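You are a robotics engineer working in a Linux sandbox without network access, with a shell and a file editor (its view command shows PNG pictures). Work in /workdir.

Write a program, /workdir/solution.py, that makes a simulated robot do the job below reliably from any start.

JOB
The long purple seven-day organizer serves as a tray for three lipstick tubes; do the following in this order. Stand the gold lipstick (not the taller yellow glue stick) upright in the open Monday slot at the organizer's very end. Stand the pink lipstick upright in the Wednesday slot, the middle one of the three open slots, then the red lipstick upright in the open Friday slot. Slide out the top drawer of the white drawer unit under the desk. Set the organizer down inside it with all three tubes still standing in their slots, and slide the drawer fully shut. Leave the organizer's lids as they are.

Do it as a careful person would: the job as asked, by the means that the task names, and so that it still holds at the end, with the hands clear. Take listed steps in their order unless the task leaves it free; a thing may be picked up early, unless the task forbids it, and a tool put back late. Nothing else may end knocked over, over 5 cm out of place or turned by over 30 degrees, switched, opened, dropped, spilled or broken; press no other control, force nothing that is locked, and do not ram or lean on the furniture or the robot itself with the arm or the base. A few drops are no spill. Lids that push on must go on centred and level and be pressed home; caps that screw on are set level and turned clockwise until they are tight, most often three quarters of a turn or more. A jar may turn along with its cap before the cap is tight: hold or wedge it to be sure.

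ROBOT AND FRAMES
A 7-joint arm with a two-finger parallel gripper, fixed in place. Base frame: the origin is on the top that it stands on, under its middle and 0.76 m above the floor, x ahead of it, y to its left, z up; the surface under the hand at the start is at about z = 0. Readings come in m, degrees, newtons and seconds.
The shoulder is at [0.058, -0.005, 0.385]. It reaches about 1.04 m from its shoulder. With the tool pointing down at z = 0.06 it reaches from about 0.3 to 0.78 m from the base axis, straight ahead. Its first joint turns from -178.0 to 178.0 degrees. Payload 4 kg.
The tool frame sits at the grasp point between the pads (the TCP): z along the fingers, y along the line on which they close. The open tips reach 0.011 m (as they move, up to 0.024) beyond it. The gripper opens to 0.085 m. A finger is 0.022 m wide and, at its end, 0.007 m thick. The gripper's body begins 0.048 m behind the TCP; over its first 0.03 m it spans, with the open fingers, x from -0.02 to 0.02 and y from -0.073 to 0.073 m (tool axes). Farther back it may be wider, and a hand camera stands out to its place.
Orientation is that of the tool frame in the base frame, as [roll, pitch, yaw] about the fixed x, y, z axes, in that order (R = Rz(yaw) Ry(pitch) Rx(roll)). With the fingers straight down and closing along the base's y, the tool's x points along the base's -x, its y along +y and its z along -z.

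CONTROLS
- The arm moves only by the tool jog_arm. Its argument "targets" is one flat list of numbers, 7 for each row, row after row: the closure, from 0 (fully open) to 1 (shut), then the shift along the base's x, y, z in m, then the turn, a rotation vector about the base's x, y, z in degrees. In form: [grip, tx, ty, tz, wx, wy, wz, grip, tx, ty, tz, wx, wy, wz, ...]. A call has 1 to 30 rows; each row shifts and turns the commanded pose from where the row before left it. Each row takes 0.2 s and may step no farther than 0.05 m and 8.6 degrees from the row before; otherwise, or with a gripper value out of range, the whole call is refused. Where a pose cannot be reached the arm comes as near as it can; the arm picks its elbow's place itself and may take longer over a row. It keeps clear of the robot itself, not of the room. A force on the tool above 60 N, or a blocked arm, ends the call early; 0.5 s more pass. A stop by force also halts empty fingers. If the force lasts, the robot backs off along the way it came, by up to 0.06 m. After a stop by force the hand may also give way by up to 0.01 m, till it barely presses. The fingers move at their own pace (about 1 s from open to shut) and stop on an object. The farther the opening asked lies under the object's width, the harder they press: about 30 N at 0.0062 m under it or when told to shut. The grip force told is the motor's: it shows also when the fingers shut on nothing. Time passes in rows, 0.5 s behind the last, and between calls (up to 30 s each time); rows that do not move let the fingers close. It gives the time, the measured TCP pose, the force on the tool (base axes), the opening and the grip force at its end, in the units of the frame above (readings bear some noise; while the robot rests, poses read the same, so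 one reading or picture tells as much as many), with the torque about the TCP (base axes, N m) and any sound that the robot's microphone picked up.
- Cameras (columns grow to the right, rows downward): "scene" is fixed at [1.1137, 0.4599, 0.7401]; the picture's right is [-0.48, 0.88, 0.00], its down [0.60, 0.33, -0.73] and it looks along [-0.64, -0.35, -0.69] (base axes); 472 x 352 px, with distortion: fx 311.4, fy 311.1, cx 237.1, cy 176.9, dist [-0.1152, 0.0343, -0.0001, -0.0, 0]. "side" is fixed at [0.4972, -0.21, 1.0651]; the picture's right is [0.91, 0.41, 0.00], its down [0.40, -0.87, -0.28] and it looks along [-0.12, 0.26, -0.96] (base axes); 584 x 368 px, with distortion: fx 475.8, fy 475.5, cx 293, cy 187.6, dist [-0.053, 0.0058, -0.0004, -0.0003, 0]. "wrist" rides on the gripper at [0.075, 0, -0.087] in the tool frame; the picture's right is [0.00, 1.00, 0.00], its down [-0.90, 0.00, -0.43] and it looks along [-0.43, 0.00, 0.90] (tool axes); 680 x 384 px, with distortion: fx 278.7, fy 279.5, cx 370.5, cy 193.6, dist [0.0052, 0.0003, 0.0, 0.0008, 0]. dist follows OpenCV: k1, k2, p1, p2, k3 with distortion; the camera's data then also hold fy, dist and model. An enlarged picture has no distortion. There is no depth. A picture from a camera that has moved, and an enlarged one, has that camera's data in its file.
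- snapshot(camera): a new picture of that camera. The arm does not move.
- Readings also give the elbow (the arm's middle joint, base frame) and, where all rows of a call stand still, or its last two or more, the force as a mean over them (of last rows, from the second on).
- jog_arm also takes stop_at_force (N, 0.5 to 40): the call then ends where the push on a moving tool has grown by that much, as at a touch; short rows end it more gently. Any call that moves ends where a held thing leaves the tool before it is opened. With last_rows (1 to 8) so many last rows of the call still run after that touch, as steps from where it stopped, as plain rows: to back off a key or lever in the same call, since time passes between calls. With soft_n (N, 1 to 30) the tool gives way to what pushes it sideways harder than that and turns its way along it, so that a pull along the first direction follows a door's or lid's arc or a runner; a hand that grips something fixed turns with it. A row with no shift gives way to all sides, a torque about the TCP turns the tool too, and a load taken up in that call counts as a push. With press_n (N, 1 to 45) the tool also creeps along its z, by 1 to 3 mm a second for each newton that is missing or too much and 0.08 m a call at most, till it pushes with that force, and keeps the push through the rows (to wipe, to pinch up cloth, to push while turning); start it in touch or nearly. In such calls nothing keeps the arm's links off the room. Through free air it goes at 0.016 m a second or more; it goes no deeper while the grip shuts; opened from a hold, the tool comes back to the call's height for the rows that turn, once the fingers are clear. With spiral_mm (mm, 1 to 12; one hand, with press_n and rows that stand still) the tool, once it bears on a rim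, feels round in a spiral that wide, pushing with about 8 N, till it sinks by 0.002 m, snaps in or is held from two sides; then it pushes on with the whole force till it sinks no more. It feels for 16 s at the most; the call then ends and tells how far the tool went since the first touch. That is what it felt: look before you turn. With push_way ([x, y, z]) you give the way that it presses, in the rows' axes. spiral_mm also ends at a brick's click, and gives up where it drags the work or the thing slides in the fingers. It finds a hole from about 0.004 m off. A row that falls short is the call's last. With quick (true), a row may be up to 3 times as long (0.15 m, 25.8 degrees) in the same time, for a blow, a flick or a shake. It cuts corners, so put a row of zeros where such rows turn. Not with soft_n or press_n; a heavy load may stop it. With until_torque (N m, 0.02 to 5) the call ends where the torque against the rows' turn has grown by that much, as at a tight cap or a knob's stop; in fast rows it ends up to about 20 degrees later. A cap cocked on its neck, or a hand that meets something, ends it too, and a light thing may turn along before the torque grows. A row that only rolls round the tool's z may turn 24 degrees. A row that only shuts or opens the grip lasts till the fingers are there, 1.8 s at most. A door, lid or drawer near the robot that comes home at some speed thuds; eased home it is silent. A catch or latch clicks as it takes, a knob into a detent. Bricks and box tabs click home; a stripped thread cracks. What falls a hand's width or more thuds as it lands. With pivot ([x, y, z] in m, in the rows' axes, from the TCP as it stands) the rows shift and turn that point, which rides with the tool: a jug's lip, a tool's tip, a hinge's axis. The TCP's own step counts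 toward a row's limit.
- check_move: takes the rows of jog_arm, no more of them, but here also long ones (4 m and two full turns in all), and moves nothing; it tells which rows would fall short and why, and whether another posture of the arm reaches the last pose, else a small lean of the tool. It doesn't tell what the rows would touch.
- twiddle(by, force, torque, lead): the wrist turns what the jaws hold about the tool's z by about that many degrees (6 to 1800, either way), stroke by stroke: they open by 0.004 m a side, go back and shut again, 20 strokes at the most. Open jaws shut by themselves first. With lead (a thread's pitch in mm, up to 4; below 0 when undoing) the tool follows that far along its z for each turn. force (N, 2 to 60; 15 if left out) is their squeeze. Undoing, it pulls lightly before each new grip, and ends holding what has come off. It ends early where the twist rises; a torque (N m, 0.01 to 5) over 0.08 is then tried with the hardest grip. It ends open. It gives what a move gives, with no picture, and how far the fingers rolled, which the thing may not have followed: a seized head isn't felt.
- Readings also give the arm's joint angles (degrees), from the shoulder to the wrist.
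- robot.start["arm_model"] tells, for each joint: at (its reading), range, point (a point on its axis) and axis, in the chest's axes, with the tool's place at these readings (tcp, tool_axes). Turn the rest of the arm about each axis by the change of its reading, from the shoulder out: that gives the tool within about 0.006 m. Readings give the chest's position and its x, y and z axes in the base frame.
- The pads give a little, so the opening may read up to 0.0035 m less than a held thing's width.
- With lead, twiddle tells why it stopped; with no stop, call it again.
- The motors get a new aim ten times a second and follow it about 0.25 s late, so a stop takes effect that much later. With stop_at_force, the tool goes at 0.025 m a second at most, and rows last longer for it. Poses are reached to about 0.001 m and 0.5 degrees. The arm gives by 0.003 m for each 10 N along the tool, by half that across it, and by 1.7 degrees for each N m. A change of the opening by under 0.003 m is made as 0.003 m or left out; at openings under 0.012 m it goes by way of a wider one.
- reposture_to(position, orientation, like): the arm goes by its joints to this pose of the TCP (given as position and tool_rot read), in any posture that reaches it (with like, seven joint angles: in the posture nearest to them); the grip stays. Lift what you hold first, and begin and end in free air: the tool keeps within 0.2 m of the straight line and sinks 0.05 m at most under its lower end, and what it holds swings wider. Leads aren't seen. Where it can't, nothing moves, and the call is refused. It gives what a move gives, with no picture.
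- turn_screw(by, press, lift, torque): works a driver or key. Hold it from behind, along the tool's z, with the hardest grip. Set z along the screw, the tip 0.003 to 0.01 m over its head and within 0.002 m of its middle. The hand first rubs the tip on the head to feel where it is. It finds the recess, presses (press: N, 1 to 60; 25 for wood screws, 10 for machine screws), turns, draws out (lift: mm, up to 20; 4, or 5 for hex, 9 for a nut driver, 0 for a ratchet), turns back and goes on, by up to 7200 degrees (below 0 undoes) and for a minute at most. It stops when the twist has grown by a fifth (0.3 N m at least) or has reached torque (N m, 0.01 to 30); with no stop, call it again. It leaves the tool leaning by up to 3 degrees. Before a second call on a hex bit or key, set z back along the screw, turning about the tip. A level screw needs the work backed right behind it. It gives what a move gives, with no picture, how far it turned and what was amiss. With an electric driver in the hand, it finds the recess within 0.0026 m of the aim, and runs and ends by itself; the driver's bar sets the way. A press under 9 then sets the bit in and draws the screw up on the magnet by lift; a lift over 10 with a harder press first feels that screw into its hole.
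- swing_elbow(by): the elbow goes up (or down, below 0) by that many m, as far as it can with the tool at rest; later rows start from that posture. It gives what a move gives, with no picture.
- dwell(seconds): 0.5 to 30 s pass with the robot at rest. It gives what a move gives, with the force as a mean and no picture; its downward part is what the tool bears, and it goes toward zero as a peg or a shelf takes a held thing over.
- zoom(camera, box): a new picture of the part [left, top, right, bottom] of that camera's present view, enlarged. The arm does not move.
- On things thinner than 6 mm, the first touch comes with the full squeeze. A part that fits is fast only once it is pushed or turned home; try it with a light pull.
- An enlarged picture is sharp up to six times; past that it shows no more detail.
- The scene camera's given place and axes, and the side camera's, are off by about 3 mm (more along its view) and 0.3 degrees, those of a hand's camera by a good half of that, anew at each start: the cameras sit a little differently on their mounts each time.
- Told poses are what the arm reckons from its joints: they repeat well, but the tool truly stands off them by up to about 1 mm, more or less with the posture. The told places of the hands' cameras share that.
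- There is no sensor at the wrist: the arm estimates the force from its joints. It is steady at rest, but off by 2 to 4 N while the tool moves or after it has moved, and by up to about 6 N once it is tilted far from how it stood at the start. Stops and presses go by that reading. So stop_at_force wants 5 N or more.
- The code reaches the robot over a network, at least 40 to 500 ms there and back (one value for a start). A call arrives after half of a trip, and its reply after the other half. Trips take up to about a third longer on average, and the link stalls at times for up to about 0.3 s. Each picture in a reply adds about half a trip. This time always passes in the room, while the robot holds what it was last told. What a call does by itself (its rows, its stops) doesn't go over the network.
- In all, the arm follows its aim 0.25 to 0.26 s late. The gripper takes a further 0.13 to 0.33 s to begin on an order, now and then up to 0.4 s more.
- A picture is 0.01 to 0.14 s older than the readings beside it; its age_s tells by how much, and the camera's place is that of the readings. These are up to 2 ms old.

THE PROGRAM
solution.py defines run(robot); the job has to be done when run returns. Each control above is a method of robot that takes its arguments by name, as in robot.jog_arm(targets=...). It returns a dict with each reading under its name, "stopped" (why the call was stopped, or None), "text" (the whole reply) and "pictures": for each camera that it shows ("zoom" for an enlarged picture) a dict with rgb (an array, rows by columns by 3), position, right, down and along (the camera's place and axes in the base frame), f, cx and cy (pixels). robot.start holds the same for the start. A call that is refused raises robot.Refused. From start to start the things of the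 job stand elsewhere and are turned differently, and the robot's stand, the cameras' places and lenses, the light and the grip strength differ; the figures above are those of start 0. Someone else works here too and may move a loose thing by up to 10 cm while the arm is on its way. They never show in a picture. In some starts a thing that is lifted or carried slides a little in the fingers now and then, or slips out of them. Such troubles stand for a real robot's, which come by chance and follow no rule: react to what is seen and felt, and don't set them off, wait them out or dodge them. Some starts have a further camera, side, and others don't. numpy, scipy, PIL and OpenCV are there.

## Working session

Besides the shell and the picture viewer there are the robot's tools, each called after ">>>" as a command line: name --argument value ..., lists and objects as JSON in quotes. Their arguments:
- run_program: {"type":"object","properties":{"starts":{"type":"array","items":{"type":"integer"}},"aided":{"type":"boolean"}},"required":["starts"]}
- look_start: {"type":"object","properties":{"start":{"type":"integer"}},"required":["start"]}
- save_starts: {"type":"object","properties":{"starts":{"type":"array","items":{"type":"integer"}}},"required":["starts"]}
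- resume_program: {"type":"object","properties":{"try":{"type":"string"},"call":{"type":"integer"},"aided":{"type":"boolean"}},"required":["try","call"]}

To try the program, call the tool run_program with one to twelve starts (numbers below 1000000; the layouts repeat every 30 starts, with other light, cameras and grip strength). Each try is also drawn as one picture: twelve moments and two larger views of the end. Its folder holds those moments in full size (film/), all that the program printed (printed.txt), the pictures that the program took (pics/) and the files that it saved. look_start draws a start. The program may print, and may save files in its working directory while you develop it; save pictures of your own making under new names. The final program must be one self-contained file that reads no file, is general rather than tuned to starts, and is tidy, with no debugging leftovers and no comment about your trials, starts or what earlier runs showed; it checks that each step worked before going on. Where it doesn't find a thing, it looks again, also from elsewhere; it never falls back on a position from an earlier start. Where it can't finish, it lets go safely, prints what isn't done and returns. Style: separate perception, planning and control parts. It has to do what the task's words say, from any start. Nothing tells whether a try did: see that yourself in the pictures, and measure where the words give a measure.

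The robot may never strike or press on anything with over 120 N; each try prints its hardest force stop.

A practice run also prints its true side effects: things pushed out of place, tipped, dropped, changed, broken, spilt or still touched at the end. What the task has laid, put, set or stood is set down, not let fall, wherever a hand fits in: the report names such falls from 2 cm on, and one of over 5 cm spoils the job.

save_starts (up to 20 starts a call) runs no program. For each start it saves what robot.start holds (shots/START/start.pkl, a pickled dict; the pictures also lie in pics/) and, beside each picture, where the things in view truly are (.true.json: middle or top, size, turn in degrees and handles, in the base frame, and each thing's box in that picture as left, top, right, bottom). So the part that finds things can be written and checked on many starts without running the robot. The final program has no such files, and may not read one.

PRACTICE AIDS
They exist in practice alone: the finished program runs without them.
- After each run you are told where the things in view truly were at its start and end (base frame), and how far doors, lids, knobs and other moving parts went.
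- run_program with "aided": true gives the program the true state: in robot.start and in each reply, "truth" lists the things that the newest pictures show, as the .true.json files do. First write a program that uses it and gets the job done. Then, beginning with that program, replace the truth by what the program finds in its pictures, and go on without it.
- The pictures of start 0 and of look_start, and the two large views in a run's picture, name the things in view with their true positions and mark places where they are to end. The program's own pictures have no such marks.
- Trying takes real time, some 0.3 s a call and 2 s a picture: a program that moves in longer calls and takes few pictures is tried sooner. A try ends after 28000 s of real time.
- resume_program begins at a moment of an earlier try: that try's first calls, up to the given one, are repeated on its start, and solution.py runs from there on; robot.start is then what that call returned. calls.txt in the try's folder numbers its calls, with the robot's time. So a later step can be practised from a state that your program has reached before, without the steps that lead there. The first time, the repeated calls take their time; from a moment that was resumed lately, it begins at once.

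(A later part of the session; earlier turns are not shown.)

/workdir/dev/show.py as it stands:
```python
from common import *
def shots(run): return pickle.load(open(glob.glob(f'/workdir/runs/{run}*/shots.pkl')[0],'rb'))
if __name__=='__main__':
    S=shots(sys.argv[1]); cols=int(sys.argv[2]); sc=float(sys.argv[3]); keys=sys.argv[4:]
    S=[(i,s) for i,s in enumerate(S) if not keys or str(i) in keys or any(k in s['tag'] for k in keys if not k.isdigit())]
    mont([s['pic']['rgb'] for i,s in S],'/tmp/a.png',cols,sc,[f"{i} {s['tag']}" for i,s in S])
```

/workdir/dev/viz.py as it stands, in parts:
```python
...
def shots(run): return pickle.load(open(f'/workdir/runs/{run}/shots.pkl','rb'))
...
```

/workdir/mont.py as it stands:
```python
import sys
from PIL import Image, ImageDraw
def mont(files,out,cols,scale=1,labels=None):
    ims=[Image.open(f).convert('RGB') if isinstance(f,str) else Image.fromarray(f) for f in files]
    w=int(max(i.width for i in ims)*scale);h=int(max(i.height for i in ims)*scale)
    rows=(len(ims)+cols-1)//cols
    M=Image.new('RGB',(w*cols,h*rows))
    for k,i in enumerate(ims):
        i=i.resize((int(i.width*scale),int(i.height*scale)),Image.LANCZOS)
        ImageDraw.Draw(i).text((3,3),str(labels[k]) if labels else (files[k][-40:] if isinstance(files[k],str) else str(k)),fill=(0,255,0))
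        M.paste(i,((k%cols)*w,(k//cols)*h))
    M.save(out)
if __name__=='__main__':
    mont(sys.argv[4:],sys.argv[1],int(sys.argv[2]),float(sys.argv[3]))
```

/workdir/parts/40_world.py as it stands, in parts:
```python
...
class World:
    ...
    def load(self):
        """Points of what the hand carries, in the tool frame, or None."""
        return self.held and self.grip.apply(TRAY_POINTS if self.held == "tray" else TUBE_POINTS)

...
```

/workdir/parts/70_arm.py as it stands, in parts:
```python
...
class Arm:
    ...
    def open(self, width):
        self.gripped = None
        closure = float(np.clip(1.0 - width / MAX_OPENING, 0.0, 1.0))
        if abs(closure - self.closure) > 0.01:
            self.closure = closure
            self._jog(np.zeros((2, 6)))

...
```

```bash
cd /workdir && cat parts/40_world.py parts/45_plan.py
```

```text
# ------------------------------------------------------------------ planning: what is known of the work place

def along_edge(edge):
    """The direction along a front edge that leads away from the robot."""
    return edge.R[:, 0] * np.sign(edge.R[:, 0] @ edge.p)


class Drawer:
    """The top drawer, placed by where its handle is when it is shut."""

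    def __init__(self, handle):
        self.shut = handle
        self.along, self.out = along_edge(handle), handle.R[:, 1]
        self.floor = handle.p[2] + DRAWER_FLOOR_Z
        self.pulled = 0.0

    def at(self, along, out, up):
        """A point given from the middle of the handle as it stands now."""
        return self.shut.p + along * self.along + (out + self.pulled) * self.out + up * UP

    def walls(self):
        ends, heights = (-DRAWER_HALF_WIDTH, DRAWER_HALF_WIDTH), (DRAWER_FLOOR_Z, RIM_Z)
        front = box(ends, (-HANDLE_STANDOFF - FRONT_THICKNESS, -HANDLE_STANDOFF), heights)
        sides = [box((end, end * 1.05), (-0.4, -HANDLE_STANDOFF), heights) for end in ends]
        handle = self.shut.shifted(self.pulled * self.out)
        return handle.apply(np.vstack([dotted(wall, 0.015) for wall in [front] + sides]))


class World:
    """Where the things were last seen. `held` is a tube's colour or "tray", `grip` its pose in the tool frame."""

    def __init__(self):
        self.tray = self.edge = self.drawer = None
        self.held = self.grip = None
        self.loose = {}
        self.seated = {}
        self.clutter = np.zeros((0, 3))

    @property
    def stowed(self):
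        return self.tray.p[2] < -0.05

    def tubes(self):
        """The pose of each tube that isn't in the hand; seated ones ride with the organizer."""
        return {**self.loose, **{colour: self.tray @ tube for colour, tube in self.seated.items()}}

    def levels(self):
        return [0.0] + ([self.drawer.floor] if self.drawer and self.drawer.pulled > 0.1 else [])

    def ground(self, points):
        """The height of what lies under the points: the desk's top, or beyond its edge the lowest level."""
        lowest = self.drawer.floor if self.drawer else FLOOR_Z
        return np.where(self.edge.local(points)[..., 1] < 0, 0.0, lowest) if self.edge else 0.0

    def load(self):
        """Points of what the hand carries, in the tool frame, or None."""
        return self.held and self.grip.apply(TRAY_POINTS if self.held == "tray" else TUBE_POINTS)

    def room(self, without=None):
        """The obstacles for the hand, leaving out what it holds or is about to take."""
        without = without or self.held
        tubes = self.loose if without == "tray" else self.tubes()
        solid = [tube.apply(TUBE_POINTS) for colour, tube in tubes.items() if colour != without]
        if self.tray and without != "tray":
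            solid.append(self.tray.apply(TRAY_POINTS))
        if self.drawer:
            solid.append(self.drawer.walls())
        return Room(np.vstack(solid + [np.zeros((0, 3))]), self.clutter, self.ground)


def hand_boxes(opening, load=None):
    """The hand's boxes in the tool frame, and one more around the points of a load."""
    around_load = [] if load is None else [np.column_stack([load.min(0), load.max(0)])]
    return np.array(finger_boxes(opening) + HAND_BOXES + around_load)


class Room:
    """What the hand keeps clear of: the ground, solid points, and clutter that may or may not be there."""

    def __init__(self, solid, clutter, ground):
        self.solid, self.clutter, self.ground = solid, clutter, ground

    @staticmethod
    def _gaps(tool, boxes, points):
        local = tool.local(points)
        local = local[np.all((local > boxes[..., 0].min(0) - 0.03) & (local < boxes[..., 1].max(0) + 0.03), 1)]
        outside = np.maximum(boxes[:, None, :, 0] - local, local - boxes[:, None, :, 1]).clip(0)
        return np.sqrt((outside ** 2).sum(2).min(0))

    def risk(self, tools, boxes, margin=0.012):
        """0 if the boxes have the margin to spare in all the poses, infinite if they would touch something."""
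        corners = np.vstack([box(*ranges) for ranges in boxes])
        least, crowd = margin, 0
        for tool in tools:
            points = tool.apply(corners)
            least = self._gaps(tool, boxes, self.solid).min(initial=least)
            if least < 0.001 or np.any(points[:, 2] < self.ground(points)):
                return np.inf
            crowd = max(crowd, np.sum((1 - self._gaps(tool, boxes, self.clutter) / margin).clip(0) ** 2))
        return 6.0 * (1 - least / margin) ** 2 + 1.5 * np.sqrt(crowd)
# ------------------------------------------------------------------ planning: poses and routes

GRIP_HEIGHT = 0.046
TUBE_OPENINGS, RELEASE_OPENING = (0.05, 0.04, 0.033), 0.034
TRAY_OPENING, TRAY_GRIP_WIDTH = 0.066, 0.046


def strain(tool):
    """How awkward a pose is for the arm; infinite out of its range."""
    wrist = tool.apply([0, 0, -WRIST_TO_TCP])
    span = np.hypot(np.hypot(*wrist[:2]) - SHOULDER_OUT, wrist[2] - SHOULDER_Z)
    if span > WRIST_REACH or abs(tool.roll) > 145:
        return np.inf
    return 50 * max(0.0, span - WRIST_REACH + 0.025) + (tool.roll / 130) ** 4


def ranked(options):
    """The plans of (cost, plan) pairs that can be done, cheapest first."""
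    return [plan for cost, plan in sorted(options, key=lambda option: option[0]) if np.isfinite(cost)]


def descent(tool):
    return [tool.shifted(height * UP) for height in (0.0, 0.015, 0.035, 0.06)]


def between(here, goal, share):
    """A pose on the straight way; the hand turns the way round that keeps the last joint in range."""
    spin = goal.roll - here.roll + wrap(bearing(goal.p) - bearing(here.p))
    part = here.toward(Pose(goal.p, turn(UP, -spin) @ goal.R), share)
    return Pose(part.p, turn(UP, share * spin) @ part.R)


def route(room, here, goal, boxes):
    """Waypoints up, across and down, crossing as low as leaves room to spare."""
    options = []
    for z in max(here.p[2], goal.p[2]) + np.arange(0.0, 0.45, 0.02):
        first, second = (Pose([*pose.p[:2], z], pose.R) for pose in (here, goal))
        distance, angle = first.gap(second)
        shares = np.linspace(0, 1, 3 + int(distance / 0.02 + angle / 10))
        risk = room.risk([between(first, second, share) for share in shares], boxes, margin=0.025)
        options.append((risk + 25 * z, [first, second, goal]))
        if risk == 0 or z > 0.3:
            break
    return min(reversed(options), key=lambda option: option[0])[1]


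def camera_at(eye, yaw, lean=0.0):
    """The tool pose that puts the hand's camera at a point."""
    axes = tool_axes(yaw, lean)
    return Pose(eye - axes @ CAMERA_PLACE, axes)


def lookouts(focus):
    """Tool poses high over the desk, far enough apart to tell depth."""
    way, radius = bearing(focus), np.clip(np.hypot(*focus[:2]), 0.55, 0.7)
    return [camera_at((radius + ahead) * heading(way) + aside * heading(way + 90) + 0.45 * UP, way, 20.0)
            for ahead, aside in ((-0.04, 0.1), (-0.06, -0.1), (-0.24, 0.0))]


def close_views(room, point, yaws):
    """Tool poses that show a point from near by, best first."""
    options = []
    for yaw, lean, height in itertools.product(yaws, (0, 15, 30), (0.24, 0.28)):
        tool = camera_at(point + (0.065 - 0.005 * lean) * heading(yaw) + height * UP, yaw, lean)
        options.append((lean / 15 + 25 * height + strain(tool) + room.risk([tool], hand_boxes(MAX_OPENING)), tool))
    return ranked(options)


def tube_grips(room, tube, slot):
    """(tool pose, opening) pairs for a tube, best first. Those that can go on to the slot are preferred."""
    axis, options = tube.R[:, 2], []
    tips = box((-FINGER_WIDTH / 2, FINGER_WIDTH / 2), (-0.025, 0.025), [tip_reach(2 * TUBE_RADIUS)])
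    for angle, swing in itertools.product(range(0, 360, 15), (0, 15, -15, 30, -30, 45, -45, 60, 90, -90)):
        y = turn(axis, angle) @ tube.R[:, 1]
        z = turn(y, swing) @ -axis
        if abs(y[2]) > 0.2 or angle_between(z, -UP) > (50 if tube.tilt > 50 else 35):
            continue
        tool = Pose(tube.apply([0, 0, GRIP_HEIGHT]) - 0.012 * z, np.column_stack([np.cross(y, z), y, z]))
        tool = tool.shifted(max(0.0, room.ground(tool.p) + 0.002 - tool.apply(tips)[:, 2].min()) * UP)
        at_slot = Pose(slot + 0.1 * UP, tool_axes(bearing(slot), abs(swing)))
        cost = strain(tool) + min(strain(at_slot), 8.0) + (abs(swing) / 15) + (swing / 45) ** 4
        for rank, opening in enumerate(TUBE_OPENINGS if np.isfinite(cost) else ()):
            risk = room.risk(descent(tool), hand_boxes(opening))
            options.append((cost + 0.4 * rank + risk, (tool, opening)))
            if risk == 0:
                break
    return ranked(options)


def standing(tool, grip, foot):
    """The tool pose that holds the tube upright with its foot at a point; `grip` is the tube in the tool frame."""
    tube = tool @ grip
    return Pose(foot, tube.R if tube.tilt < 4 else turn_onto(tube.R[:, 2], UP) @ tube.R) @ grip.inverse()


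def set_downs(room, tool, point, dislike):
    """(cost, tool pose) for each turn of a releasing pose about the upright through a point."""
    tools = [Pose(point, turn(UP, angle)) @ tool.shifted(-point) for angle in range(0, 360, 15)]
    return [(strain(tool) + dislike(tool) + room.risk(descent(tool), hand_boxes(RELEASE_OPENING)), tool)
            for tool in tools if np.isfinite(strain(tool))]


def slot_poses(room, tool, grip, tray, day):
    """Ways to stand the held tube in a slot. The camera sees the organizer best from a long side."""
    foot = slot_floor(tray, day)
    return ranked(set_downs(room, standing(tool, grip, foot), foot, lambda pose: 2 * abs(pose.R[:, 0] @ tray.R[:, 0])))


def free_spots(room, edge, near):
    """A few places on the desk's top with much free space around them."""
    steps = np.arange(-0.3, 0.301, 0.03)
    spots = near * [1, 1, 0] + box(steps, steps, [0.0])
    spots = spots[(edge.local(spots)[:, 1] < -0.08) & (abs(np.linalg.norm(spots, axis=1) - 0.53) < 0.15)]
    space = cKDTree(np.vstack([room.solid, room.clutter])).query(spots + 0.02 * UP)[0]
    costs = np.linalg.norm(spots - near * [1, 1, 0], axis=1) - 6 * np.minimum(space, 0.09)
    return spots[np.argsort(np.where(space > 0.03, costs, np.inf))[:6]]


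def aside_poses(room, edge, tool, grip):
    """Ways to put the held tube on the desk for a better grip: standing, or else lying with its cap inward."""
    tube, stand, lay = tool @ grip, [], []
    for spot in free_spots(room, edge, tool.p):
        stand += set_downs(room, standing(tool, grip, spot), spot, lambda pose: 0.0)
        if tube.tilt > 50:
            level = Pose(spot + TUBE_RADIUS * UP, turn_onto(tube.R[:, 2], tube.R[:, 2] * [1, 1, 0]) @ tube.R)
            flat = level.nudged([0, 0, -TUBE_LENGTH / 2, 0, 0, 0]) @ grip.inverse()
            lay += set_downs(room, flat.shifted(0.002 * UP), spot, lambda pose: 2 * (pose @ grip).R[:, 2] @ unit(spot))
    return ranked(stand)[:10] + ranked(lay)[:10]


def tray_grips(room, tray):
    """Tool poses that straddle the organizer at its middle, between two tubes and two open lids."""
    tools = [Pose(tray.apply([0, -0.002, 0.024]), tool_axes(tray.yaw + flip)) for flip in (0, 180)]
    return ranked((strain(tool) + abs(tool.roll) / 90 + room.risk(descent(tool), hand_boxes(TRAY_OPENING)), tool)
                  for tool in tools)


def lid_press(tray):
    """Waypoints on which one open finger's tip sweeps the Thursday lid shut."""
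    axes = tool_axes(min((tray.yaw, tray.yaw + 180), key=lambda yaw: abs(wrap(yaw - bearing(tray.p)))))
    return [Pose(tray.apply([0, y + TRAY_OPENING / 2, z + tip_reach(TRAY_OPENING)]), axes)
            for y, z in ((-0.005, 0.1), (-0.005, 0.064), (-0.013, 0.05), (-0.013, 0.019))]


def front_views(edge, near):
    """Tool poses that look back at what is under the desk's edge."""
    foot = edge.apply([edge.local(near)[0], 0.2, 0.24])
    tools = [camera_at(foot + step * along_edge(edge), bearing(edge.R[:, 1])) for step in (0.0, -0.1, 0.1, -0.25)]
    return [tool for tool in tools if np.isfinite(strain(tool))]


def drawer_view(drawer, out):
    """The tool pose that looks along the drawer's front from above, `out` in front of its handle."""
    return camera_at(drawer.at(-0.12, out, 0.28), bearing(drawer.along), 30.0)


def handle_grip(drawer):
    """The way in to the handle, ending at the grip; the hand slants along the desk to stay in reach."""
    z = -np.cos(np.radians(44)) * drawer.out - np.sin(np.radians(44)) * UP
    y = np.cross(z, drawer.along)
    axes = turn(y, 54) @ np.column_stack([drawer.along, y, z])
    grip = Pose(drawer.at(-0.025, 0, 0) - 0.008 * axes[:, 2], axes)
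    near = grip.shifted(-0.06 * z - 0.02 * drawer.along)
    return near.shifted(0.13 * UP + 0.05 * drawer.out - 0.04 * drawer.along), near, grip


def rim_grip(drawer):
    """The way in to the upper rim of the drawer's front, ending at the grip."""
    point = drawer.at(-0.13, -HANDLE_STANDOFF - FRONT_THICKNESS / 2, RIM_Z - 0.002)
    grip = Pose(point, tool_axes(bearing(drawer.along), 20.0))
    return grip.shifted(0.12 * UP + 0.03 * drawer.out), grip.shifted(0.04 * UP), grip


def drawer_spots(drawer):
    """Poses for the organizer on the open drawer's floor, best first."""
    return [Pose(drawer.at(along, out, DRAWER_FLOOR_Z), turn(UP, bearing(drawer.along)))
            for along in (-0.1, -0.05, 0.0, 0.05) for out in (-0.175, -0.155)]
```

```bash
cd /workdir && cat parts/70_arm.py parts/80_job.py
```

```text
# ------------------------------------------------------------------ control: the arm and the cameras

class Trouble(Exception):
    """A step did not work out."""


def rows_through(poses):
    """Shifts and turns from each pose to the next."""
    return np.array([np.r_[b.p - a.p, np.degrees(rotvec(b.R @ a.R.T))] for a, b in zip(poses, poses[1:])])


class Arm:
    """Moves the tool along eased straight lines and keeps the latest reading."""

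    def __init__(self, robot):
        self.robot = robot
        self.reading = robot.start
        self.closure = 1.0 - min(self.width / MAX_OPENING, 1.0)
        self.gripped = None
        self.aim = self.pose

    @property
    def pose(self):
        axes = Rotation.from_euler("xyz", self.reading["tool_rot"], degrees=True).as_matrix()
        return Pose(self.reading["position"], axes)

    @property
    def width(self):
        return self.reading["gripper_width"]

    @property
    def holding(self):
        return bool(self.gripped and abs(self.width - self.gripped) < 0.004 and self.reading["finger_force"] > 10)

    def _targets(self, rows):
        return [float(value) for row in rows for value in (self.closure, *row)]

    def _jog(self, rows, **options):
        """Run the rows; returns why they stopped early, or None."""
        for part in np.array_split(rows, int(np.ceil(len(rows) / 30))):
            self.reading = self.robot.jog_arm(targets=self._targets(part), **options)
            if self.reading["stopped"]:
                break
        return self.reading["stopped"]

    def reaches(self, *goals):
        legs = zip((self.aim,) + goals, goals)
        poses = [self.aim] + [between(a, b, share) for a, b in legs for share in (0.25, 0.5, 0.75, 1.0)]
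        return "fall short" not in self.robot.check_move(targets=self._targets(rows_through(poses)))["text"]

    def move(self, goal, speed=0.2, loaded=False, **options):
        """Head straight for the goal (m/s); returns why the move stopped early, or None.

        A loaded arm lags behind its aim, so the aim is kept for the next move.
        """
        steps = rows_through([between(self.aim, goal, share) for share in np.linspace(0, 1, 5)])
        seconds = 4 * max(np.linalg.norm(steps[:, :3], axis=1).max() / speed,
                          np.linalg.norm(steps[:, 3:], axis=1).max() / min(38.0, 300 * speed))
        count = int(np.ceil(seconds / 0.2)) + (2 if seconds > 0.2 else 1)
        paces = np.minimum(np.minimum(np.arange(count) + 1, count - np.arange(count)), 3) / 3
        if paces.sum() < seconds / 0.2:
            paces = np.insert(paces, count // 2, 1.0)
        shares = np.r_[0, np.cumsum(paces)] / paces.sum()
        stopped = self._jog(rows_through([between(self.aim, goal, share) for share in shares]), **options)
        self.aim = goal if loaded and not stopped else self.pose
        return stopped

    def go(self, goal, speed=0.2, **options):
        """Move to the goal and make sure that the tool is there, still with what it held."""
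        distance, angle = self.aim.gap(goal)
        stopped = (distance > 0.0007 or angle > 0.5) and self.move(goal, speed, **options)
        self.check_hold()
        distance, angle = self.pose.gap(goal)
        if stopped or distance > 0.006 or angle > 3:
            raise Trouble(f"the hand did not get to {goal.p.round(3)}: {stopped or 'it fell short'}")

    def touch_down(self, depth):
        """Lower what is held until it rests on something; returns whether it does."""
        stopped = self.move(self.aim.shifted(-depth * UP), 0.012, stop_at_force=6)
        self.check_hold()
        return bool(stopped)

    def check_hold(self):
        if self.gripped and not self.holding:
            raise Trouble("the fingers have lost what they held")

    def unwind(self):
        """Roll the hand until its last joint is in the middle of its range."""
        angle = self.reading["joint angles"][-1]
        count = int(abs(angle) / 7.5) + 1
        self._jog(np.tile([0, 0, 0, 0, 0, -angle / count], (count, 1)))
        self.aim = self.pose

    def open(self, width):
        self.gripped = None
        closure = float(np.clip(1.0 - width / MAX_OPENING, 0.0, 1.0))
        if abs(closure - self.closure) > 0.01:
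            self.closure = closure
            self._jog(np.zeros((2, 6)))

    def grip(self, width):
        """Close on a thing of that width and make sure that it is between the fingers."""
        self.open(width - 0.009)
        self.gripped = width
        if not self.holding:
            raise Trouble(f"the fingers closed to {self.width:.3f} m instead of {width:.3f} m")

    def wait(self, seconds):
        self.reading = self.robot.dwell(seconds=seconds)


class Eye:
    """Takes pictures, and corrects the place of the hand's camera once that has been measured."""

    def __init__(self, robot, arm):
        self.robot, self.arm = robot, arm
        self.offset = np.zeros(3)
        self.calibrated = False

    def _from_hand(self, reply):
        (picture,), tool = reply["pictures"].values(), self.arm.pose
        return View(dict(picture, position=picture["position"] - tool.R @ self.offset), (tool, self.arm.width))

    def look(self):
        return self._from_hand(self.robot.snapshot(camera="wrist"))

    def zoom(self, view, point, size):
        """An enlarged picture of `size` metres around a point of the present view."""
        half = min(size / view.pixel_size(point) / 2, view.height / 2 - 1)
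        u, v = np.clip(view.project(point), half, [view.width - half - 1, view.height - half - 1])
        return self._from_hand(self.robot.zoom(camera="wrist", box=[int(k) for k in (u - half, v - half, u + half, v + half)]))

    def fixed_views(self):
        for camera in self.robot.start["pictures"].keys() - {"wrist"}:
            yield View(self.robot.snapshot(camera=camera)["pictures"][camera])
# ------------------------------------------------------------------ control: the job

HAND_OVER, WIDE_OPEN = 0.145, 0.3


class Job:
    """The steps of the job. Each one checks its result and raises Trouble where it has gone wrong."""

    def __init__(self, robot):
        self.arm = Arm(robot)
        self.eye = Eye(robot, self.arm)
        self.world = World()
        self.done = False

    # -- getting about

    def travel(self, goal, speed=0.2):
        boxes = hand_boxes(self.arm.width, self.world.load())
        for pose in route(self.world.room(), self.arm.aim, goal, boxes):
            self.arm.go(pose, speed)

    def look_from(self, tool):
        self.travel(tool)
        return self.eye.look()

    def first_in_reach(self, tools, purpose):
        for tool in tools[:20]:
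            if self.arm.reaches(Pose([*tool.p[:2], max(tool.p[2], 0.15)], tool.R), tool):
                return tool
        raise Trouble(f"there is no clear way to {purpose}")

    def look_at(self, point, yaws):
        return self.look_from(self.first_in_reach(close_views(self.world.room(), point, yaws), "a close look"))

    # -- keeping track of the things

    def places_to_search(self):
        world = self.world
        if world.tray:
            yield world.tray.p
        for view in self.eye.fixed_views():
            tray = find_tray(view, world.levels())
            if tray:
                yield tray.p
        for way in (0, 30, -30, 65, -65):
            yield 0.55 * heading(way)

    def survey(self):
        """Look from high up, at one place after another, until the organizer, the edge and the tubes are known."""
        world, found = self.world, None
        self.arm.open(0.02)
        for focus in self.places_to_search():
            views = [self.look_from(tool) for tool in lookouts(focus)]
            found = next(filter(None, (find_tray(view, world.levels(), world.tray) for view in views)), found)
            world.tray = found or world.tray
            world.edge = world.edge or find_desk_edge(views, focus)
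            for colour in SLOTS.keys() - world.seated.keys():
                tube = find_tube(views, colour, world.levels(), found)
                world.loose.update({colour: tube} if tube else {})
            if found and world.edge and len(world.tubes()) == len(SLOTS):
                known = placed(TRAY, found) + [piece for tube in world.tubes().values() for piece in placed(TUBE, tube)]
                world.clutter = find_clutter(views + list(self.eye.fixed_views()), found.p, known, world.edge)
                return
        raise Trouble("not all of the things are in sight")

    def track_tray(self, view):
        """Note where the view shows the organizer; returns how far that is from where it was."""
        world = self.world
        tray = find_tray(view, world.levels(), world.tray)
        if tray is None:
            raise Trouble("the organizer is not where it was")
        distance, angle = world.tray.gap(tray)
        world.tray = tray
        return distance + np.radians(angle) * TRAY_HALF_LENGTH

    def calibrate(self):
        """Measure the hand camera's offset by seeing the organizer from two sides."""
        tools, trays = [], []
        for side in (50, -50):
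            self.track_tray(self.look_at(self.world.tray.p, [bearing(self.world.tray.p) + side]))
            tools.append(self.arm.pose)
            trays.append(self.world.tray)
        offset = camera_offset(tools, trays)
        if np.linalg.norm(offset) > 0.008:
            raise Trouble("the organizer was not at the same place in two views")
        self.eye.offset, self.eye.calibrated = offset, True
        self.world.tray = trays[-1].shifted(-tools[-1].R @ offset)

    def inspect_tray(self):
        """Look at the organizer from near by, and note which tubes stand in their slots."""
        world = self.world
        for _ in range(3):
            view = self.look_at(world.tray.p, (world.tray.yaw + 90, world.tray.yaw - 90))
            if self.track_tray(view) < 0.03:
                break
        world.seated = {}
        for colour in SLOTS.keys() - world.loose.keys():
            tube = tube_in_slot(view, world.tray, colour)
            world.seated.update({colour: world.tray.inverse() @ tube} if tube else {})
        return view

    def inspect_tube(self, colour):
        """Measure a tube that lies or leans from two sides, and tell its cap from its foot."""
        world, views = self.world, []
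        middle = tube_middle(world.loose[colour])
        for side in (50, -50):
            view = self.look_at(middle - 0.03 * UP, bearing(middle) + side + np.array([0, 20, -20]))
            views.append(self.eye.zoom(view, middle, 0.13))
        tube = find_tube(views, colour, world.levels(), world.tray)
        if tube is None:
            del world.loose[colour]
            raise Trouble(f"the {colour} tube is not where it was")
        tube = fit(views, TUBE, tube, colour, (0.003, 0.003, 0.003, 5, 5, 0), reach=0.003)
        world.loose[colour] = cap_first(views[-1], tube, colour) if tube.tilt > 50 else tube

    # -- the tubes

    def hover_over_tube(self, colour):
        """Bring the open hand over the tube, following it if it has been moved; returns the gripping pose."""
        world = self.world
        for _ in range(4):
            if world.loose[colour].tilt > 8:
                self.inspect_tube(colour)
            tube = world.loose[colour]
            openings = dict(tube_grips(world.room(colour), tube, slot_floor(world.tray, SLOTS[colour])))
            tool = self.first_in_reach(list(openings), f"the {colour} tube")
            self.arm.open(openings[tool])
            seen = find_tube([self.look_from(tool.shifted(0.06 * UP))], colour, world.levels(), world.tray)
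            if seen is None:
                del world.loose[colour]
                raise Trouble(f"the {colour} tube is not where it was")
            shift = (tube_middle(seen) - tube_middle(tube)) * [1, 1, 0]
            if np.linalg.norm(shift) < 0.007:
                world.loose[colour] = tube.shifted(shift)
                return tool.shifted(shift)
            world.loose[colour] = seen
        raise Trouble(f"the {colour} tube does not stay in one place")

    def take_tube(self, colour):
        arm, world = self.arm, self.world
        tool = self.hover_over_tube(colour)
        tube = world.loose.pop(colour)
        arm.go(tool.shifted(0.05 * UP), 0.05)
        arm.go(tool, 0.025, stop_at_force=8)
        arm.grip(2 * TUBE_RADIUS)
        world.held, world.grip = colour, arm.pose.inverse() @ tube
        world.grip.p[1] = 0.0
        arm.go(tool.shifted(0.04 * UP), 0.06)
        self.look_at_hold()

    def look_at_hold(self):
        """See whether the tube has shifted between the fingers; returns the view."""
        view, tool, world = self.eye.look(), self.arm.pose, self.world
        tube = held_tube(view, tool, world.held, tool @ world.grip)
        if tube:
            world.grip = tool.inverse() @ tube
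        return view

    def release(self, opening, rise):
        self.arm.open(opening)
        self.world.held = None
        self.arm.go(self.arm.aim.shifted(rise * UP), 0.06)

    def set_tube_aside(self):
        """Put the held tube on a free part of the desk."""
        arm, world = self.arm, self.world
        tool = self.first_in_reach(aside_poses(world.room(), world.edge, arm.aim, world.grip), "a free place")
        self.travel(tool.shifted(0.04 * UP), 0.12)
        self.look_at_hold()
        tube = arm.aim @ world.grip
        if tube.tilt < 50:
            arm.go(standing(arm.aim, world.grip, tube.p * [1, 1, 0] + 0.02 * UP), 0.05)
        arm.touch_down(0.05)
        world.loose[world.held] = arm.pose @ world.grip
        self.release(RELEASE_OPENING, 0.08)

    def hover_over_slot(self, day):
        """Carry the held tube over its slot, following the organizer if it has been moved."""
        arm, world = self.arm, self.world
        for _ in range(4):
            tool = self.first_in_reach(slot_poses(world.room(), arm.aim, world.grip, world.tray, day), "the slot")
            self.travel(tool.shifted(0.09 * UP), 0.12)
            if self.track_tray(self.look_at_hold()) < 0.01:
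                arm.go(standing(arm.aim, world.grip, slot_floor(world.tray, day) + 0.035 * UP), 0.06)
                if self.track_tray(self.look_at_hold()) < 0.006:
                    return
        raise Trouble("the organizer does not stay in one place")

    def insert_tube(self, colour):
        arm, world, day = self.arm, self.world, SLOTS[colour]
        for _ in range(3):
            self.hover_over_slot(day)
            arm.go(standing(arm.aim, world.grip, slot_floor(world.tray, day) + 0.024 * UP), 0.03)
            touched = arm.touch_down(0.05)
            self.track_tray(self.eye.look())
            x, y, z = world.tray.local((arm.pose @ world.grip).p) - [day * PITCH, 0, SLOT_FLOOR]
            if touched and abs(x) < 0.007 and abs(y) < 0.011 and z < 0.009:
                return self.release(RELEASE_OPENING, 0.06)
            arm.go(arm.aim.shifted(0.05 * UP), 0.05)
        raise Trouble(f"the {colour} tube does not go into its slot")

    def seat_tube(self, colour):
        """Stand a tube in its slot, or on the desk first if the grip that it allowed is too slanted."""
        self.take_tube(colour)
        if self.world.grip.tilt < 143:
            return self.set_tube_aside()
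        self.insert_tube(colour)
        self.inspect_tray()
        if colour not in self.world.seated:
            raise Trouble(f"the {colour} tube is not standing in its slot")

    # -- the drawer

    def find_drawer(self):
        world = self.world
        self.arm.open(MAX_OPENING)
        for tool in front_views(world.edge, world.tray.p):
            views = [self.look_from(tool)]
            handle = find_top_handle(views[0], world.edge)
            if handle:
                views.append(self.look_from(drawer_view(Drawer(handle), 0.08)))
                for reach in (0.01, 0.004):
                    handle = fit(views, HANDLE, handle, "brass", (0.01, 0.01, 0.01, 0, 0, 2), reach)
                if drawer_travel(views[1], handle) is not None:
                    world.drawer = Drawer(handle)
                    return
        raise Trouble("the top drawer's handle is not in sight")

    def read_drawer(self):
        drawer = self.world.drawer
        for out in (0.08, 0.0):
            pulled = drawer_travel(self.look_from(drawer_view(drawer, out)), drawer.shut)
            if pulled is not None:
                drawer.pulled = pulled
                return
        raise Trouble("the top drawer's handle is not in sight")

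    def slide_drawer(self, way_in, width, target):
        """Grip the drawer and slide it until it stands out by `target`; the last bit home goes by feel."""
        arm, drawer = self.arm, self.world.drawer
        far, near, grip = way_in(drawer)
        begin, way = drawer.pulled, np.sign(target - drawer.pulled)
        arm.open(width + 0.02)
        self.travel(far)
        arm.go(near, 0.12)
        try:
            arm.go(grip, 0.025, stop_at_force=8)
            arm.grip(width)
            start = arm.pose.p
            for speed in (0.05, 0.03):
                left = way * (max(target, 0.015) - drawer.pulled)
                if left > 0.003:
                    arm.move(arm.aim.shifted(way * left * drawer.out), speed, loaded=True)
                    arm.check_hold()
                    drawer.pulled = begin + (arm.pose.p - start) @ drawer.out
            if target == 0:
                arm.move(arm.aim.shifted(-0.06 * drawer.out), 0.012, loaded=True, stop_at_force=12)
                drawer.pulled = begin + (arm.pose.p - start) @ drawer.out
        finally:
            arm.move(arm.pose, 0.05)
            arm.open(width + 0.02)
            for pose, speed in zip(way_in(drawer)[1::-1], (0.05, 0.12)):
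                arm.move(pose, speed)
        self.read_drawer()

    def open_drawer(self):
        """Start the drawer by its handle, then take it by its rim, which stays within reach."""
        if self.world.drawer is None:
            self.find_drawer()
        drawer = self.world.drawer
        if drawer.pulled < HAND_OVER - 0.02:
            self.slide_drawer(handle_grip, 2 * HANDLE_RADIUS, HAND_OVER)
        if HAND_OVER - 0.02 <= drawer.pulled < WIDE_OPEN - 0.02:
            self.slide_drawer(rim_grip, FRONT_THICKNESS, WIDE_OPEN)
        if drawer.pulled < WIDE_OPEN - 0.02:
            raise Trouble("the drawer has not come out far enough")

    def close_drawer(self):
        drawer = self.world.drawer
        if drawer.pulled > HAND_OVER + 0.01:
            self.slide_drawer(rim_grip, FRONT_THICKNESS, HAND_OVER - 0.01)
        if drawer.pulled <= HAND_OVER + 0.01:
            self.slide_drawer(handle_grip, 2 * HANDLE_RADIUS, 0.0)
        if drawer.pulled > 0.003:
            raise Trouble("the drawer is not shut")

    # -- the organizer

    def tray_is_in_order(self):
        """Check the tubes, and press the Thursday lid shut again if the fingers have lifted it."""
        arm, world = self.arm, self.world
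        for presses in range(3):
            view = self.inspect_tray()
            if len(world.seated) < len(SLOTS):
                return False
            if presses == 2 or lid_angle([view], world.tray, THURSDAY, world.tubes().values()) < 7:
                return True
            above, *sweep = lid_press(world.tray)
            arm.open(TRAY_OPENING)
            self.travel(above)
            any(arm.move(pose, 0.015, stop_at_force=6) for pose in sweep)
            arm.go(arm.aim.shifted(0.08 * UP), 0.05)

    def find_spot(self):
        drawer = self.world.drawer
        view = self.look_from(drawer_view(drawer, -0.17))
        spots = ranked((20 * (1 - bareness(view, spot)) + 0.1 * k, spot) for k, spot in enumerate(drawer_spots(drawer)))
        if bareness(view, spots[0]) < 0.85:
            raise Trouble("there is no free place in the drawer")
        return spots[0]

    def take_tray(self):
        arm, world = self.arm, self.world
        arm.open(TRAY_OPENING)
        for _ in range(4):
            tool = self.first_in_reach(tray_grips(world.room("tray"), world.tray), "the organizer")
            if self.track_tray(self.look_from(tool.shifted(0.09 * UP))) < 0.006:
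                break
        else:
            raise Trouble("the organizer does not stay in one place")
        tool = min(tray_grips(world.room("tray"), world.tray), key=lambda pose: pose.gap(tool)[1])
        arm.go(tool.shifted(0.085 * UP), 0.05)
        arm.go(tool, 0.025, stop_at_force=8)
        arm.grip(TRAY_GRIP_WIDTH)
        world.held, world.grip = "tray", arm.pose.inverse() @ world.tray
        arm.go(tool.shifted(0.03 * UP), 0.04)

    def set_tray_down(self, spot):
        """Carry the held organizer to a place, either end first, and stand it there."""
        arm, world = self.arm, self.world
        tools = [spot.nudged([0, 0, 0, 0, 0, flip]) @ world.grip.inverse() for flip in (0, 180)]
        self.travel(min(tools, key=lambda tool: abs(tool.roll)).shifted(0.03 * UP), 0.08)
        if not arm.touch_down(0.05):
            raise Trouble("the organizer found nothing to stand on")
        world.tray = arm.pose @ world.grip
        self.release(TRAY_OPENING, 0.1)

    # -- the whole

    def step(self):
        """Do what is next."""
        world = self.world
        waiting = [colour for colour in SLOTS if colour not in world.seated]
        if world.edge is None or len(world.tubes()) < len(SLOTS):
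            self.survey()
        elif not self.eye.calibrated:
            self.calibrate()
        elif waiting:
            self.seat_tube(waiting[0])
        elif not world.stowed:
            self.open_drawer()
            spot = self.find_spot()
            if self.tray_is_in_order():
                self.take_tray()
                self.set_tray_down(spot)
        elif world.drawer.pulled < WIDE_OPEN - 0.02 or self.tray_is_in_order():
            self.close_drawer()
            self.done = True

    def let_go(self):
        """Put down what the hand still holds, open it and lift it clear."""
        arm, world = self.arm, self.world
        arm.wait(1.0)
        if arm.holding:
            try:
                self.set_tray_down(world.tray) if world.held == "tray" else self.set_tube_aside()
            except Trouble:
                arm.move(arm.aim.shifted(-0.3 * UP), 0.025, stop_at_force=6) if arm.holding else None
        opening = max(arm.width, (arm.gripped or 0.0) + 0.016)
        world.held = None
        arm.open(opening)
        arm.move(Pose([*arm.aim.p[:2], max(arm.aim.p[2], 0.16)], arm.aim.R), 0.06)

    def recover(self):
        self.let_go()
        if self.world.drawer:
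            self.read_drawer()
        if self.world.tray and not (self.world.stowed and self.world.drawer.pulled < WIDE_OPEN - 0.02):
            try:
                self.inspect_tray()
            except Trouble:
                self.survey()

    def undone(self):
        world = self.world
        steps = [f"standing the {colour} tube in its slot" for colour in SLOTS if colour not in world.seated]
        steps += [] if world.tray and world.stowed else ["putting the organizer in the drawer"]
        return ", ".join(steps + ["shutting the drawer on it"])


def run(robot):
    job, troubles, upset = Job(robot), 0, False
    job.arm.unwind()
    for _ in range(40):
        try:
            job.recover() if upset else job.step()
            upset = False
        except (Trouble, robot.Refused) as trouble:
            print(f"Trouble: {trouble}")
            troubles, upset = troubles + 1, True
        if job.done:
            return print("The job is done.")
        if troubles > 10:
            break
    job.let_go()
    print(f"Not done: {job.undone()}.")
```

```bash
cd /workdir && cat dev/wrap.py dev/viz.py dev/h1.py dev/sh.py dev/sv.py; ls runs
```

```text
_run=run
def run(robot):
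    import pickle,traceback,time,inspect,builtins
    shots=[]; L=open('log.txt','w'); st={'arm':None}
    def lg(*a): builtins.print(*a,file=L); L.flush()
    def pr(*a): lg('##',*a); builtins.print(*a)
    globals()['print']=pr
    def who(): return '<'.join([f.function for f in inspect.stack(0) if f.function in Job.__dict__ and f.function not in('step','travel','look_from')][:2])
    def fmt(x):
        if isinstance(x,Pose): return f"({(x.p*1e3).round(1).tolist()} y{x.yaw:.1f} t{x.tilt:.1f})"
        if isinstance(x,np.ndarray): return str(x.round(4).tolist()) if x.size<5 else f'n={len(x)}'
        if isinstance(x,float): return f'{x:.4f}'
        return str(x)
    def tr(r):
        T=r.get('truth')
        if not T: return ''
        return ' TRUE '+' '.join(f"{t['name'][:4]}{t['centre']}y{t['yaw']}t{t['tilt']}" for t in T if t['name'] in('lipstick','pill organizer'))+''.join(f" {t['name'][-12:]}={t['now']}" for t in T if 'thursday' in t['name'] or 'top drawer' in t['name'])
    oj=Arm._jog
    def jog(self,rows,**o):
        st['arm']=self; s=oj(self,rows,**o); r=self.reading
        known=('time','position','tool_rot','ft_force','wrist_torque','gripper_width','finger_force','joint angles','elbow','chest','joints allow','mean force','stops so far')
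        lg(f"{r['time']:.0f}",who(),len(rows),np.round(r['position'],4).tolist(),np.round(r['tool_rot']).astype(int).tolist(),'F',np.round(r['ft_force']).astype(int).tolist(),'w',r['gripper_width'],round(r['finger_force']),np.round(r['joint angles']).astype(int).tolist(),[l[:70] for l in r['text'].split('\n') if not l.startswith(known)] or '')
        return s
    Arm._jog=jog
    ofh=Eye._from_hand
    def fh(self,reply):
        v=ofh(self,reply); (p,)=reply['pictures'].values(); a=self.arm
        q={k:x for k,x in p.items() if k!='rgb'}; q['png']=cv2.imencode('.png',np.asarray(p['rgb']))[1]
        shots.append(dict(tag=who(),pic=q,truth=reply.get('truth',[]),p=a.pose.p,R=a.pose.R,width=a.width,off=self.offset.copy()))
        lg('  PIC',len(shots)-1,tr(reply)); return v
    Eye._from_hand=fh
    def spy(n):
        f=globals()[n]
        def g(*a,**k):
            t=time.time(); x=f(*a,**k); lg('   ',n,[b for b in a if isinstance(b,str)] or '',fmt(x),f'{time.time()-t:.1f}s'); return x
        globals()[n]=g
    for n in 'find_tray find_tube held_tube tube_in_slot cap_first lid_angle find_desk_edge find_top_handle drawer_travel bareness find_clutter camera_offset'.split(): spy(n)
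    orr=Arm.reaches
    def reaches(self,*g):
        x=orr(self,*g)
        if not x: lg('    unreachable',fmt(g[-1]))
        return x
    Arm.reaches=reaches
    try: _run(robot)
    except Exception: pr(traceback.format_exc())
    finally: pickle.dump(shots,open('shots.pkl','wb'))
from show import *
load_parts(globals())
def mkview(sh):
    p=sh['pic']; hand=(Pose(sh['p'],sh['R']),sh['width']) if np.linalg.norm(p['position']-sh['p'])<0.15 else None
    return View(p,hand)
def draw(v,items,scale=2,crop=None,fingers=False):
    im=cv2.resize(v.rgb.astype(np.uint8),None,fx=scale,fy=scale,interpolation=cv2.INTER_CUBIC)
    if fingers:
        cs,_=cv2.findContours(cv2.resize(v.fingers.astype(np.uint8),None,fx=scale,fy=scale,interpolation=cv2.INTER_NEAREST),cv2.RETR_LIST,cv2.CHAIN_APPROX_NONE); cv2.drawContours(im,cs,-1,(0,255,255),1)
    for shape,pose,col in items:
        P,N=outline(v,shape,pose,2.0)
        for u in (v.project(pose.apply(P))+0.5)*scale-0.5:
            if 0<=u[0]<im.shape[1]-1 and 0<=u[1]<im.shape[0]-1: im[int(round(u[1])),int(round(u[0]))]=col
    if crop is not None:
        c=(v.project(crop[0])*scale).astype(int); w,h=crop[1:]
        x=int(np.clip(c[0]-w//2,0,max(0,im.shape[1]-w))); y=int(np.clip(c[1]-h//2,0,max(0,im.shape[0]-h))); im=im[y:y+h,x:x+w]
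    return np.ascontiguousarray(im)
def true_org(sh):
    for t in sh['truth']:
        if t['name']=='pill organizer': return level_pose(*t['centre'][:2],t['centre'][2]-0.01,t['yaw'])
def true_tubes(sh): return [np.array(t['centre'])-[0,0,0.033] for t in sh['truth'] if t['name']=='lipstick']
RUNS=[os.path.basename(r) for r in sorted(glob.glob('/workdir/runs/00[78]_*'))]
def shots(run): return pickle.load(open(f'/workdir/runs/{run}/shots.pkl','rb'))
OFF={'007_start1':[-1,.7,3.6],'007_start21':[-3.3,-.7,.7],'007_start4':[-1.2,-2.2,-.7],'008_start0':[1,-.4,1.7],'008_start15':[0,-.1,3.1],'008_start17':[.6,-.1,0],'008_start2':[-2.1,2.2,1.8],'008_start22':[.2,.1,.1],'008_start24':[.2,-.9,2.3],'008_start3':[.7,.7,-2.5],'008_start8':[-1.2,-1,.6]}
def calview(run,sh):
    p=dict(sh['pic'])
    if np.linalg.norm(p['position']-sh['p'])<0.15: p['position']=p['position']-sh['R']@np.array(OFF.get(run,[0,0,0]))*1e-3
    return mkview(dict(sh,pic=p))
def cost(views,shape,pose,col):
    c=[]
    for v in views:
        P,N=outline(v,shape,pose); o,w=find_edges(v,col,v.project(pose.apply(P)),N,3,v.fingers)
        c+=list(np.minimum(np.abs(o[w>0]),2.5)**2)
    return np.mean(c) if c else 0
def nshots(run):
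    S=pickle.load(open(glob.glob(f'/workdir/runs/{run}*/shots.pkl')[0],'rb'))
    for s in S:
        if 'png' in s['pic']: s['pic']['rgb']=cv2.imdecode(s['pic'].pop('png'),1)
    return S
def nview(sh):
    p=dict(sh['pic']); p['position']=p['position']-sh['R']@sh['off']
    return View(p,(Pose(sh['p'],sh['R']),sh['width']))
from viz import *
ims=[];lab=[]
for r in sorted(glob.glob('/workdir/runs/010_*')):
    run=os.path.basename(r); s=int(run.split('start')[1]); S=pickle.load(open(r+'/shots.pkl','rb')); Y=layout(s)
    V=[nview(x) for x in S[:3]]; F=[View(x['pic']) for x in S[3:]]
    T=next(filter(None,(find_tray(v,[0.0]) for v in V)),None); E=find_desk_edge(V,S[0]['focus'])
    tubes={n:find_tube(V,n,[0.0],T) for n in SLOTS}
    print(run,(T.p-[*Y['org'][:2],0]).round(4),round(wrap(T.yaw-Y['yaw']),1),'no edge' if E is None else f"edge {wrap(E.yaw-bearing(Y['along'])):.0f} {(E.p-Y['origin'])@Y['out']:.3f}",[None if t is None else (round(float(np.linalg.norm(t.p-Y['tubes'][n]))*1e3),round(float(tube_score(V,t,n)),2)) for n,t in tubes.items()])
    known=placed(TRAY,T)+[p for t in tubes.values() if t for p in placed(TUBE,t)]
    for FF in (F,F[:1]):
        C=find_clutter(V+FF,T.p,known,E)
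        D=Pose(Y['origin'],turn(UP,bearing(Y['along']))); L=D.local(C)
        im=np.zeros((60,90),np.float32)
        for x,y,z in L:
            i,j=int((0.16-y)*100),int((x+0.55)*100)
            if 0<=i<60 and 0<=j<90: im[i,j]=max(im[i,j],z)
        col=cv2.applyColorMap((im/0.24*255).astype(np.uint8),cv2.COLORMAP_JET)[...,::-1].copy(); col[im==0]=0
        for p in list(Y['tubes'].values())+list(T.apply(TRAY_POINTS[::20])):
            x,y,z=D.local(p); col[int((0.16-y)*100),int((x+0.55)*100)]=255
        ims.append(cv2.resize(col,None,fx=4,fy=4,interpolation=cv2.INTER_NEAREST)); lab.append(f'{s} {len(C)} {len(FF)}')
mont(ims,'/tmp/a.png',4,1,lab)
from viz import *
S=nshots(sys.argv[1]); cols=int(sys.argv[2]); sc=float(sys.argv[3]); keys=sys.argv[4:]
S=[(i,s) for i,s in enumerate(S) if not keys or str(i) in keys or any(k in s['tag'] for k in keys if not k.isdigit())]
mont([s['pic']['rgb'] for i,s in S],'/tmp/a.png',cols,sc,[f"{i} {s['tag']}" for i,s in S])
def run(robot):
    import pickle
    job=Job(robot); job.arm.unwind(); job.arm.open(0.02); shots=[]
    focus=next(job.places_to_search())
    for tool in lookouts(focus):
        job.travel(tool); p=robot.snapshot(camera='wrist')['pictures']['wrist']; a=job.arm
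        shots.append(dict(tag='wrist',pic=p,p=a.pose.p,R=a.pose.R,width=a.width,off=np.zeros(3),focus=focus))
    for c in robot.start['pictures']:
        if c!='wrist': shots.append(dict(tag=c,pic=robot.snapshot(camera=c)['pictures'][c]))
    pickle.dump(shots,open('shots.pkl','wb'))
003_start0
004_start1
005_start1
006_start1
007_start1
007_start21
007_start4
008_start0
008_start15
008_start17
008_start2
008_start20
008_start22
008_start24
008_start3
008_start6
008_start8
009_start0
010_start1
010_start14
010_start17
010_start21
010_start23
010_start25
010_start6
010_start8
```

```bash
cd /workdir/dev && python3 - <<'P'
from viz import *
ims=[];lab=[]
for s in (1,21):
    S=pickle.load(open(f'/workdir/runs/010_start{s}/shots.pkl','rb'))
    for x in S[:4]:
        ims.append(cv2.resize(np.asarray(x['pic']['rgb']),(680,384))); lab.append(f"{s} {x['tag']}")
mont(ims,'/tmp/a.png',2,1,lab)
P
cat show.py common.py p1.py
```

```text
from common import *
def shots(run): return pickle.load(open(glob.glob(f'/workdir/runs/{run}*/shots.pkl')[0],'rb'))
if __name__=='__main__':
    S=shots(sys.argv[1]); cols=int(sys.argv[2]); sc=float(sys.argv[3]); keys=sys.argv[4:]
    S=[(i,s) for i,s in enumerate(S) if not keys or str(i) in keys or any(k in s['tag'] for k in keys if not k.isdigit())]
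    mont([s['pic']['rgb'] for i,s in S],'/tmp/a.png',cols,sc,[f"{i} {s['tag']}" for i,s in S])
import glob,json,pickle,sys,os
import numpy as np
from PIL import Image
sys.path.insert(0,'/workdir')
from mont import mont
def load_parts(g):
    for f in sorted(glob.glob('/workdir/parts/*.py')):
        exec(compile(open(f).read(),f,'exec'),g)
def loadpic(path):
    path=path.replace('.png','')
    d=json.load(open(path+'.json'))
    d={k:(np.array(v) if isinstance(v,list) else v) for k,v in d.items()}
    d['rgb']=np.array(Image.open(path+'.png').convert('RGB'))
    return d
def start(s): return pickle.load(open(f'/workdir/shots/{s}/start.pkl','rb'))
def truth(s):
    T={}
    for f in glob.glob(f'/workdir/shots/{s}/pics/*.true.json'):
        for t in json.load(open(f))['things']:
            T.setdefault(t['name'],[])
            if t.get('centre',t.get('top')) not in [u.get('centre',u.get('top')) for u in T[t['name']]]: T[t['name']].append(t)
    return T
def onplane(p,uv,n,d):
    r=p['along']+p['right']*(uv[0]-p['cx'])/p['f']+p['down']*(uv[1]-p['cy'])/p['f']
    n=np.array(n,float); return p['position']+r*(d-n@p['position'])/(n@r)
np.set_printoptions(precision=4,suppress=True,linewidth=160)
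def layout(s):
    """true desk frame (origin under handle centre at y=0), organizer xy/yaw, lipsticks"""
    T=truth(s%30); s=s%30
    o=T['pill organizer'][0]
    out=np.array([0,1.,0]) if s not in (17,21) else np.array([-1,1.,0])/2**.5
    along=np.cross(out,[0,0,1.])
    ref={'gold':(-0.275,-0.05),'pink':(-0.115,-0.06),'red':(-0.295,0.04)}
    ls=[np.array(t['centre'])*[1,1,0] for t in T['lipstick']]
    best=None
    for n,(x,y) in ref.items():
        org=ls[0]-x*along-y*out
        P={m:org+a*along+b*out for m,(a,b) in ref.items()}
        e=sum(min(np.linalg.norm(l-p) for p in P.values()) for l in ls)
        if best is None or e<best[0]: best=(e,org,P)
    return dict(origin=best[1],out=out,along=along,tubes=best[2],org=o['centre'],yaw=o['yaw'],handle=best[1]+0.14*out+[0,0,-0.138])
from viz import *
import time
for s in map(int,sys.argv[1:] or range(30)):
    Y=layout(s); W=World(); W.tray=level_pose(*Y['org'][:2],0,Y['yaw']); W.edge=Pose(Y['origin']+0.137*Y['out'],turn(UP,bearing(Y['along'])))
    W.loose={n:Pose(p) for n,p in Y['tubes'].items()}; out=[]; t=time.time()
    for n,d in SLOTS.items():
        room=W.room(n); G=tube_grips(room,W.loose[n],slot_floor(W.tray,d))
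        if not G: out.append('NO GRIP'); break
        tool,op=G[0]; grip=tool.inverse()@W.loose.pop(n)
        S=slot_poses(room,tool,grip,W.tray,d)
        if not S: out.append('NO SLOT'); break
        t2,op2=S[0]
        R=route(room,tool.shifted(0.03*UP),t2.shifted(0.09*UP),hand_boxes(0.0216,grip.apply(TUBE_POINTS)))
        out.append(f"r{tool.roll:.0f} l{180-tool.tilt:.0f} o{op} k{room.risk(descent(tool),hand_boxes(op)):.1f} > r{t2.roll:.0f} y{wrap(t2.yaw-W.tray.yaw):.0f} o{op2} k{room.risk(descent(t2),hand_boxes(op2)):.1f} z{R[0].p[2]:.2f}")
        W.seated[n]=Pose([d*PITCH,0,SLOT_FLOOR])
    W.drawer=Drawer(Pose(Y['handle']+0.004*Y['out'],W.edge.R)); W.drawer.pulled=0.145
    g=rim_grip(W.drawer)[0]; room=W.room(); room.solid=W.tray.apply(TRAY_POINTS)
    print(s,' | '.join(out),len(tray_grips(W.room('tray'),W.tray)),round(room.risk(descent(g),hand_boxes(0.045)),1),round(strain(handle_grip(W.drawer)[0]),2),round(time.time()-t,1))
```

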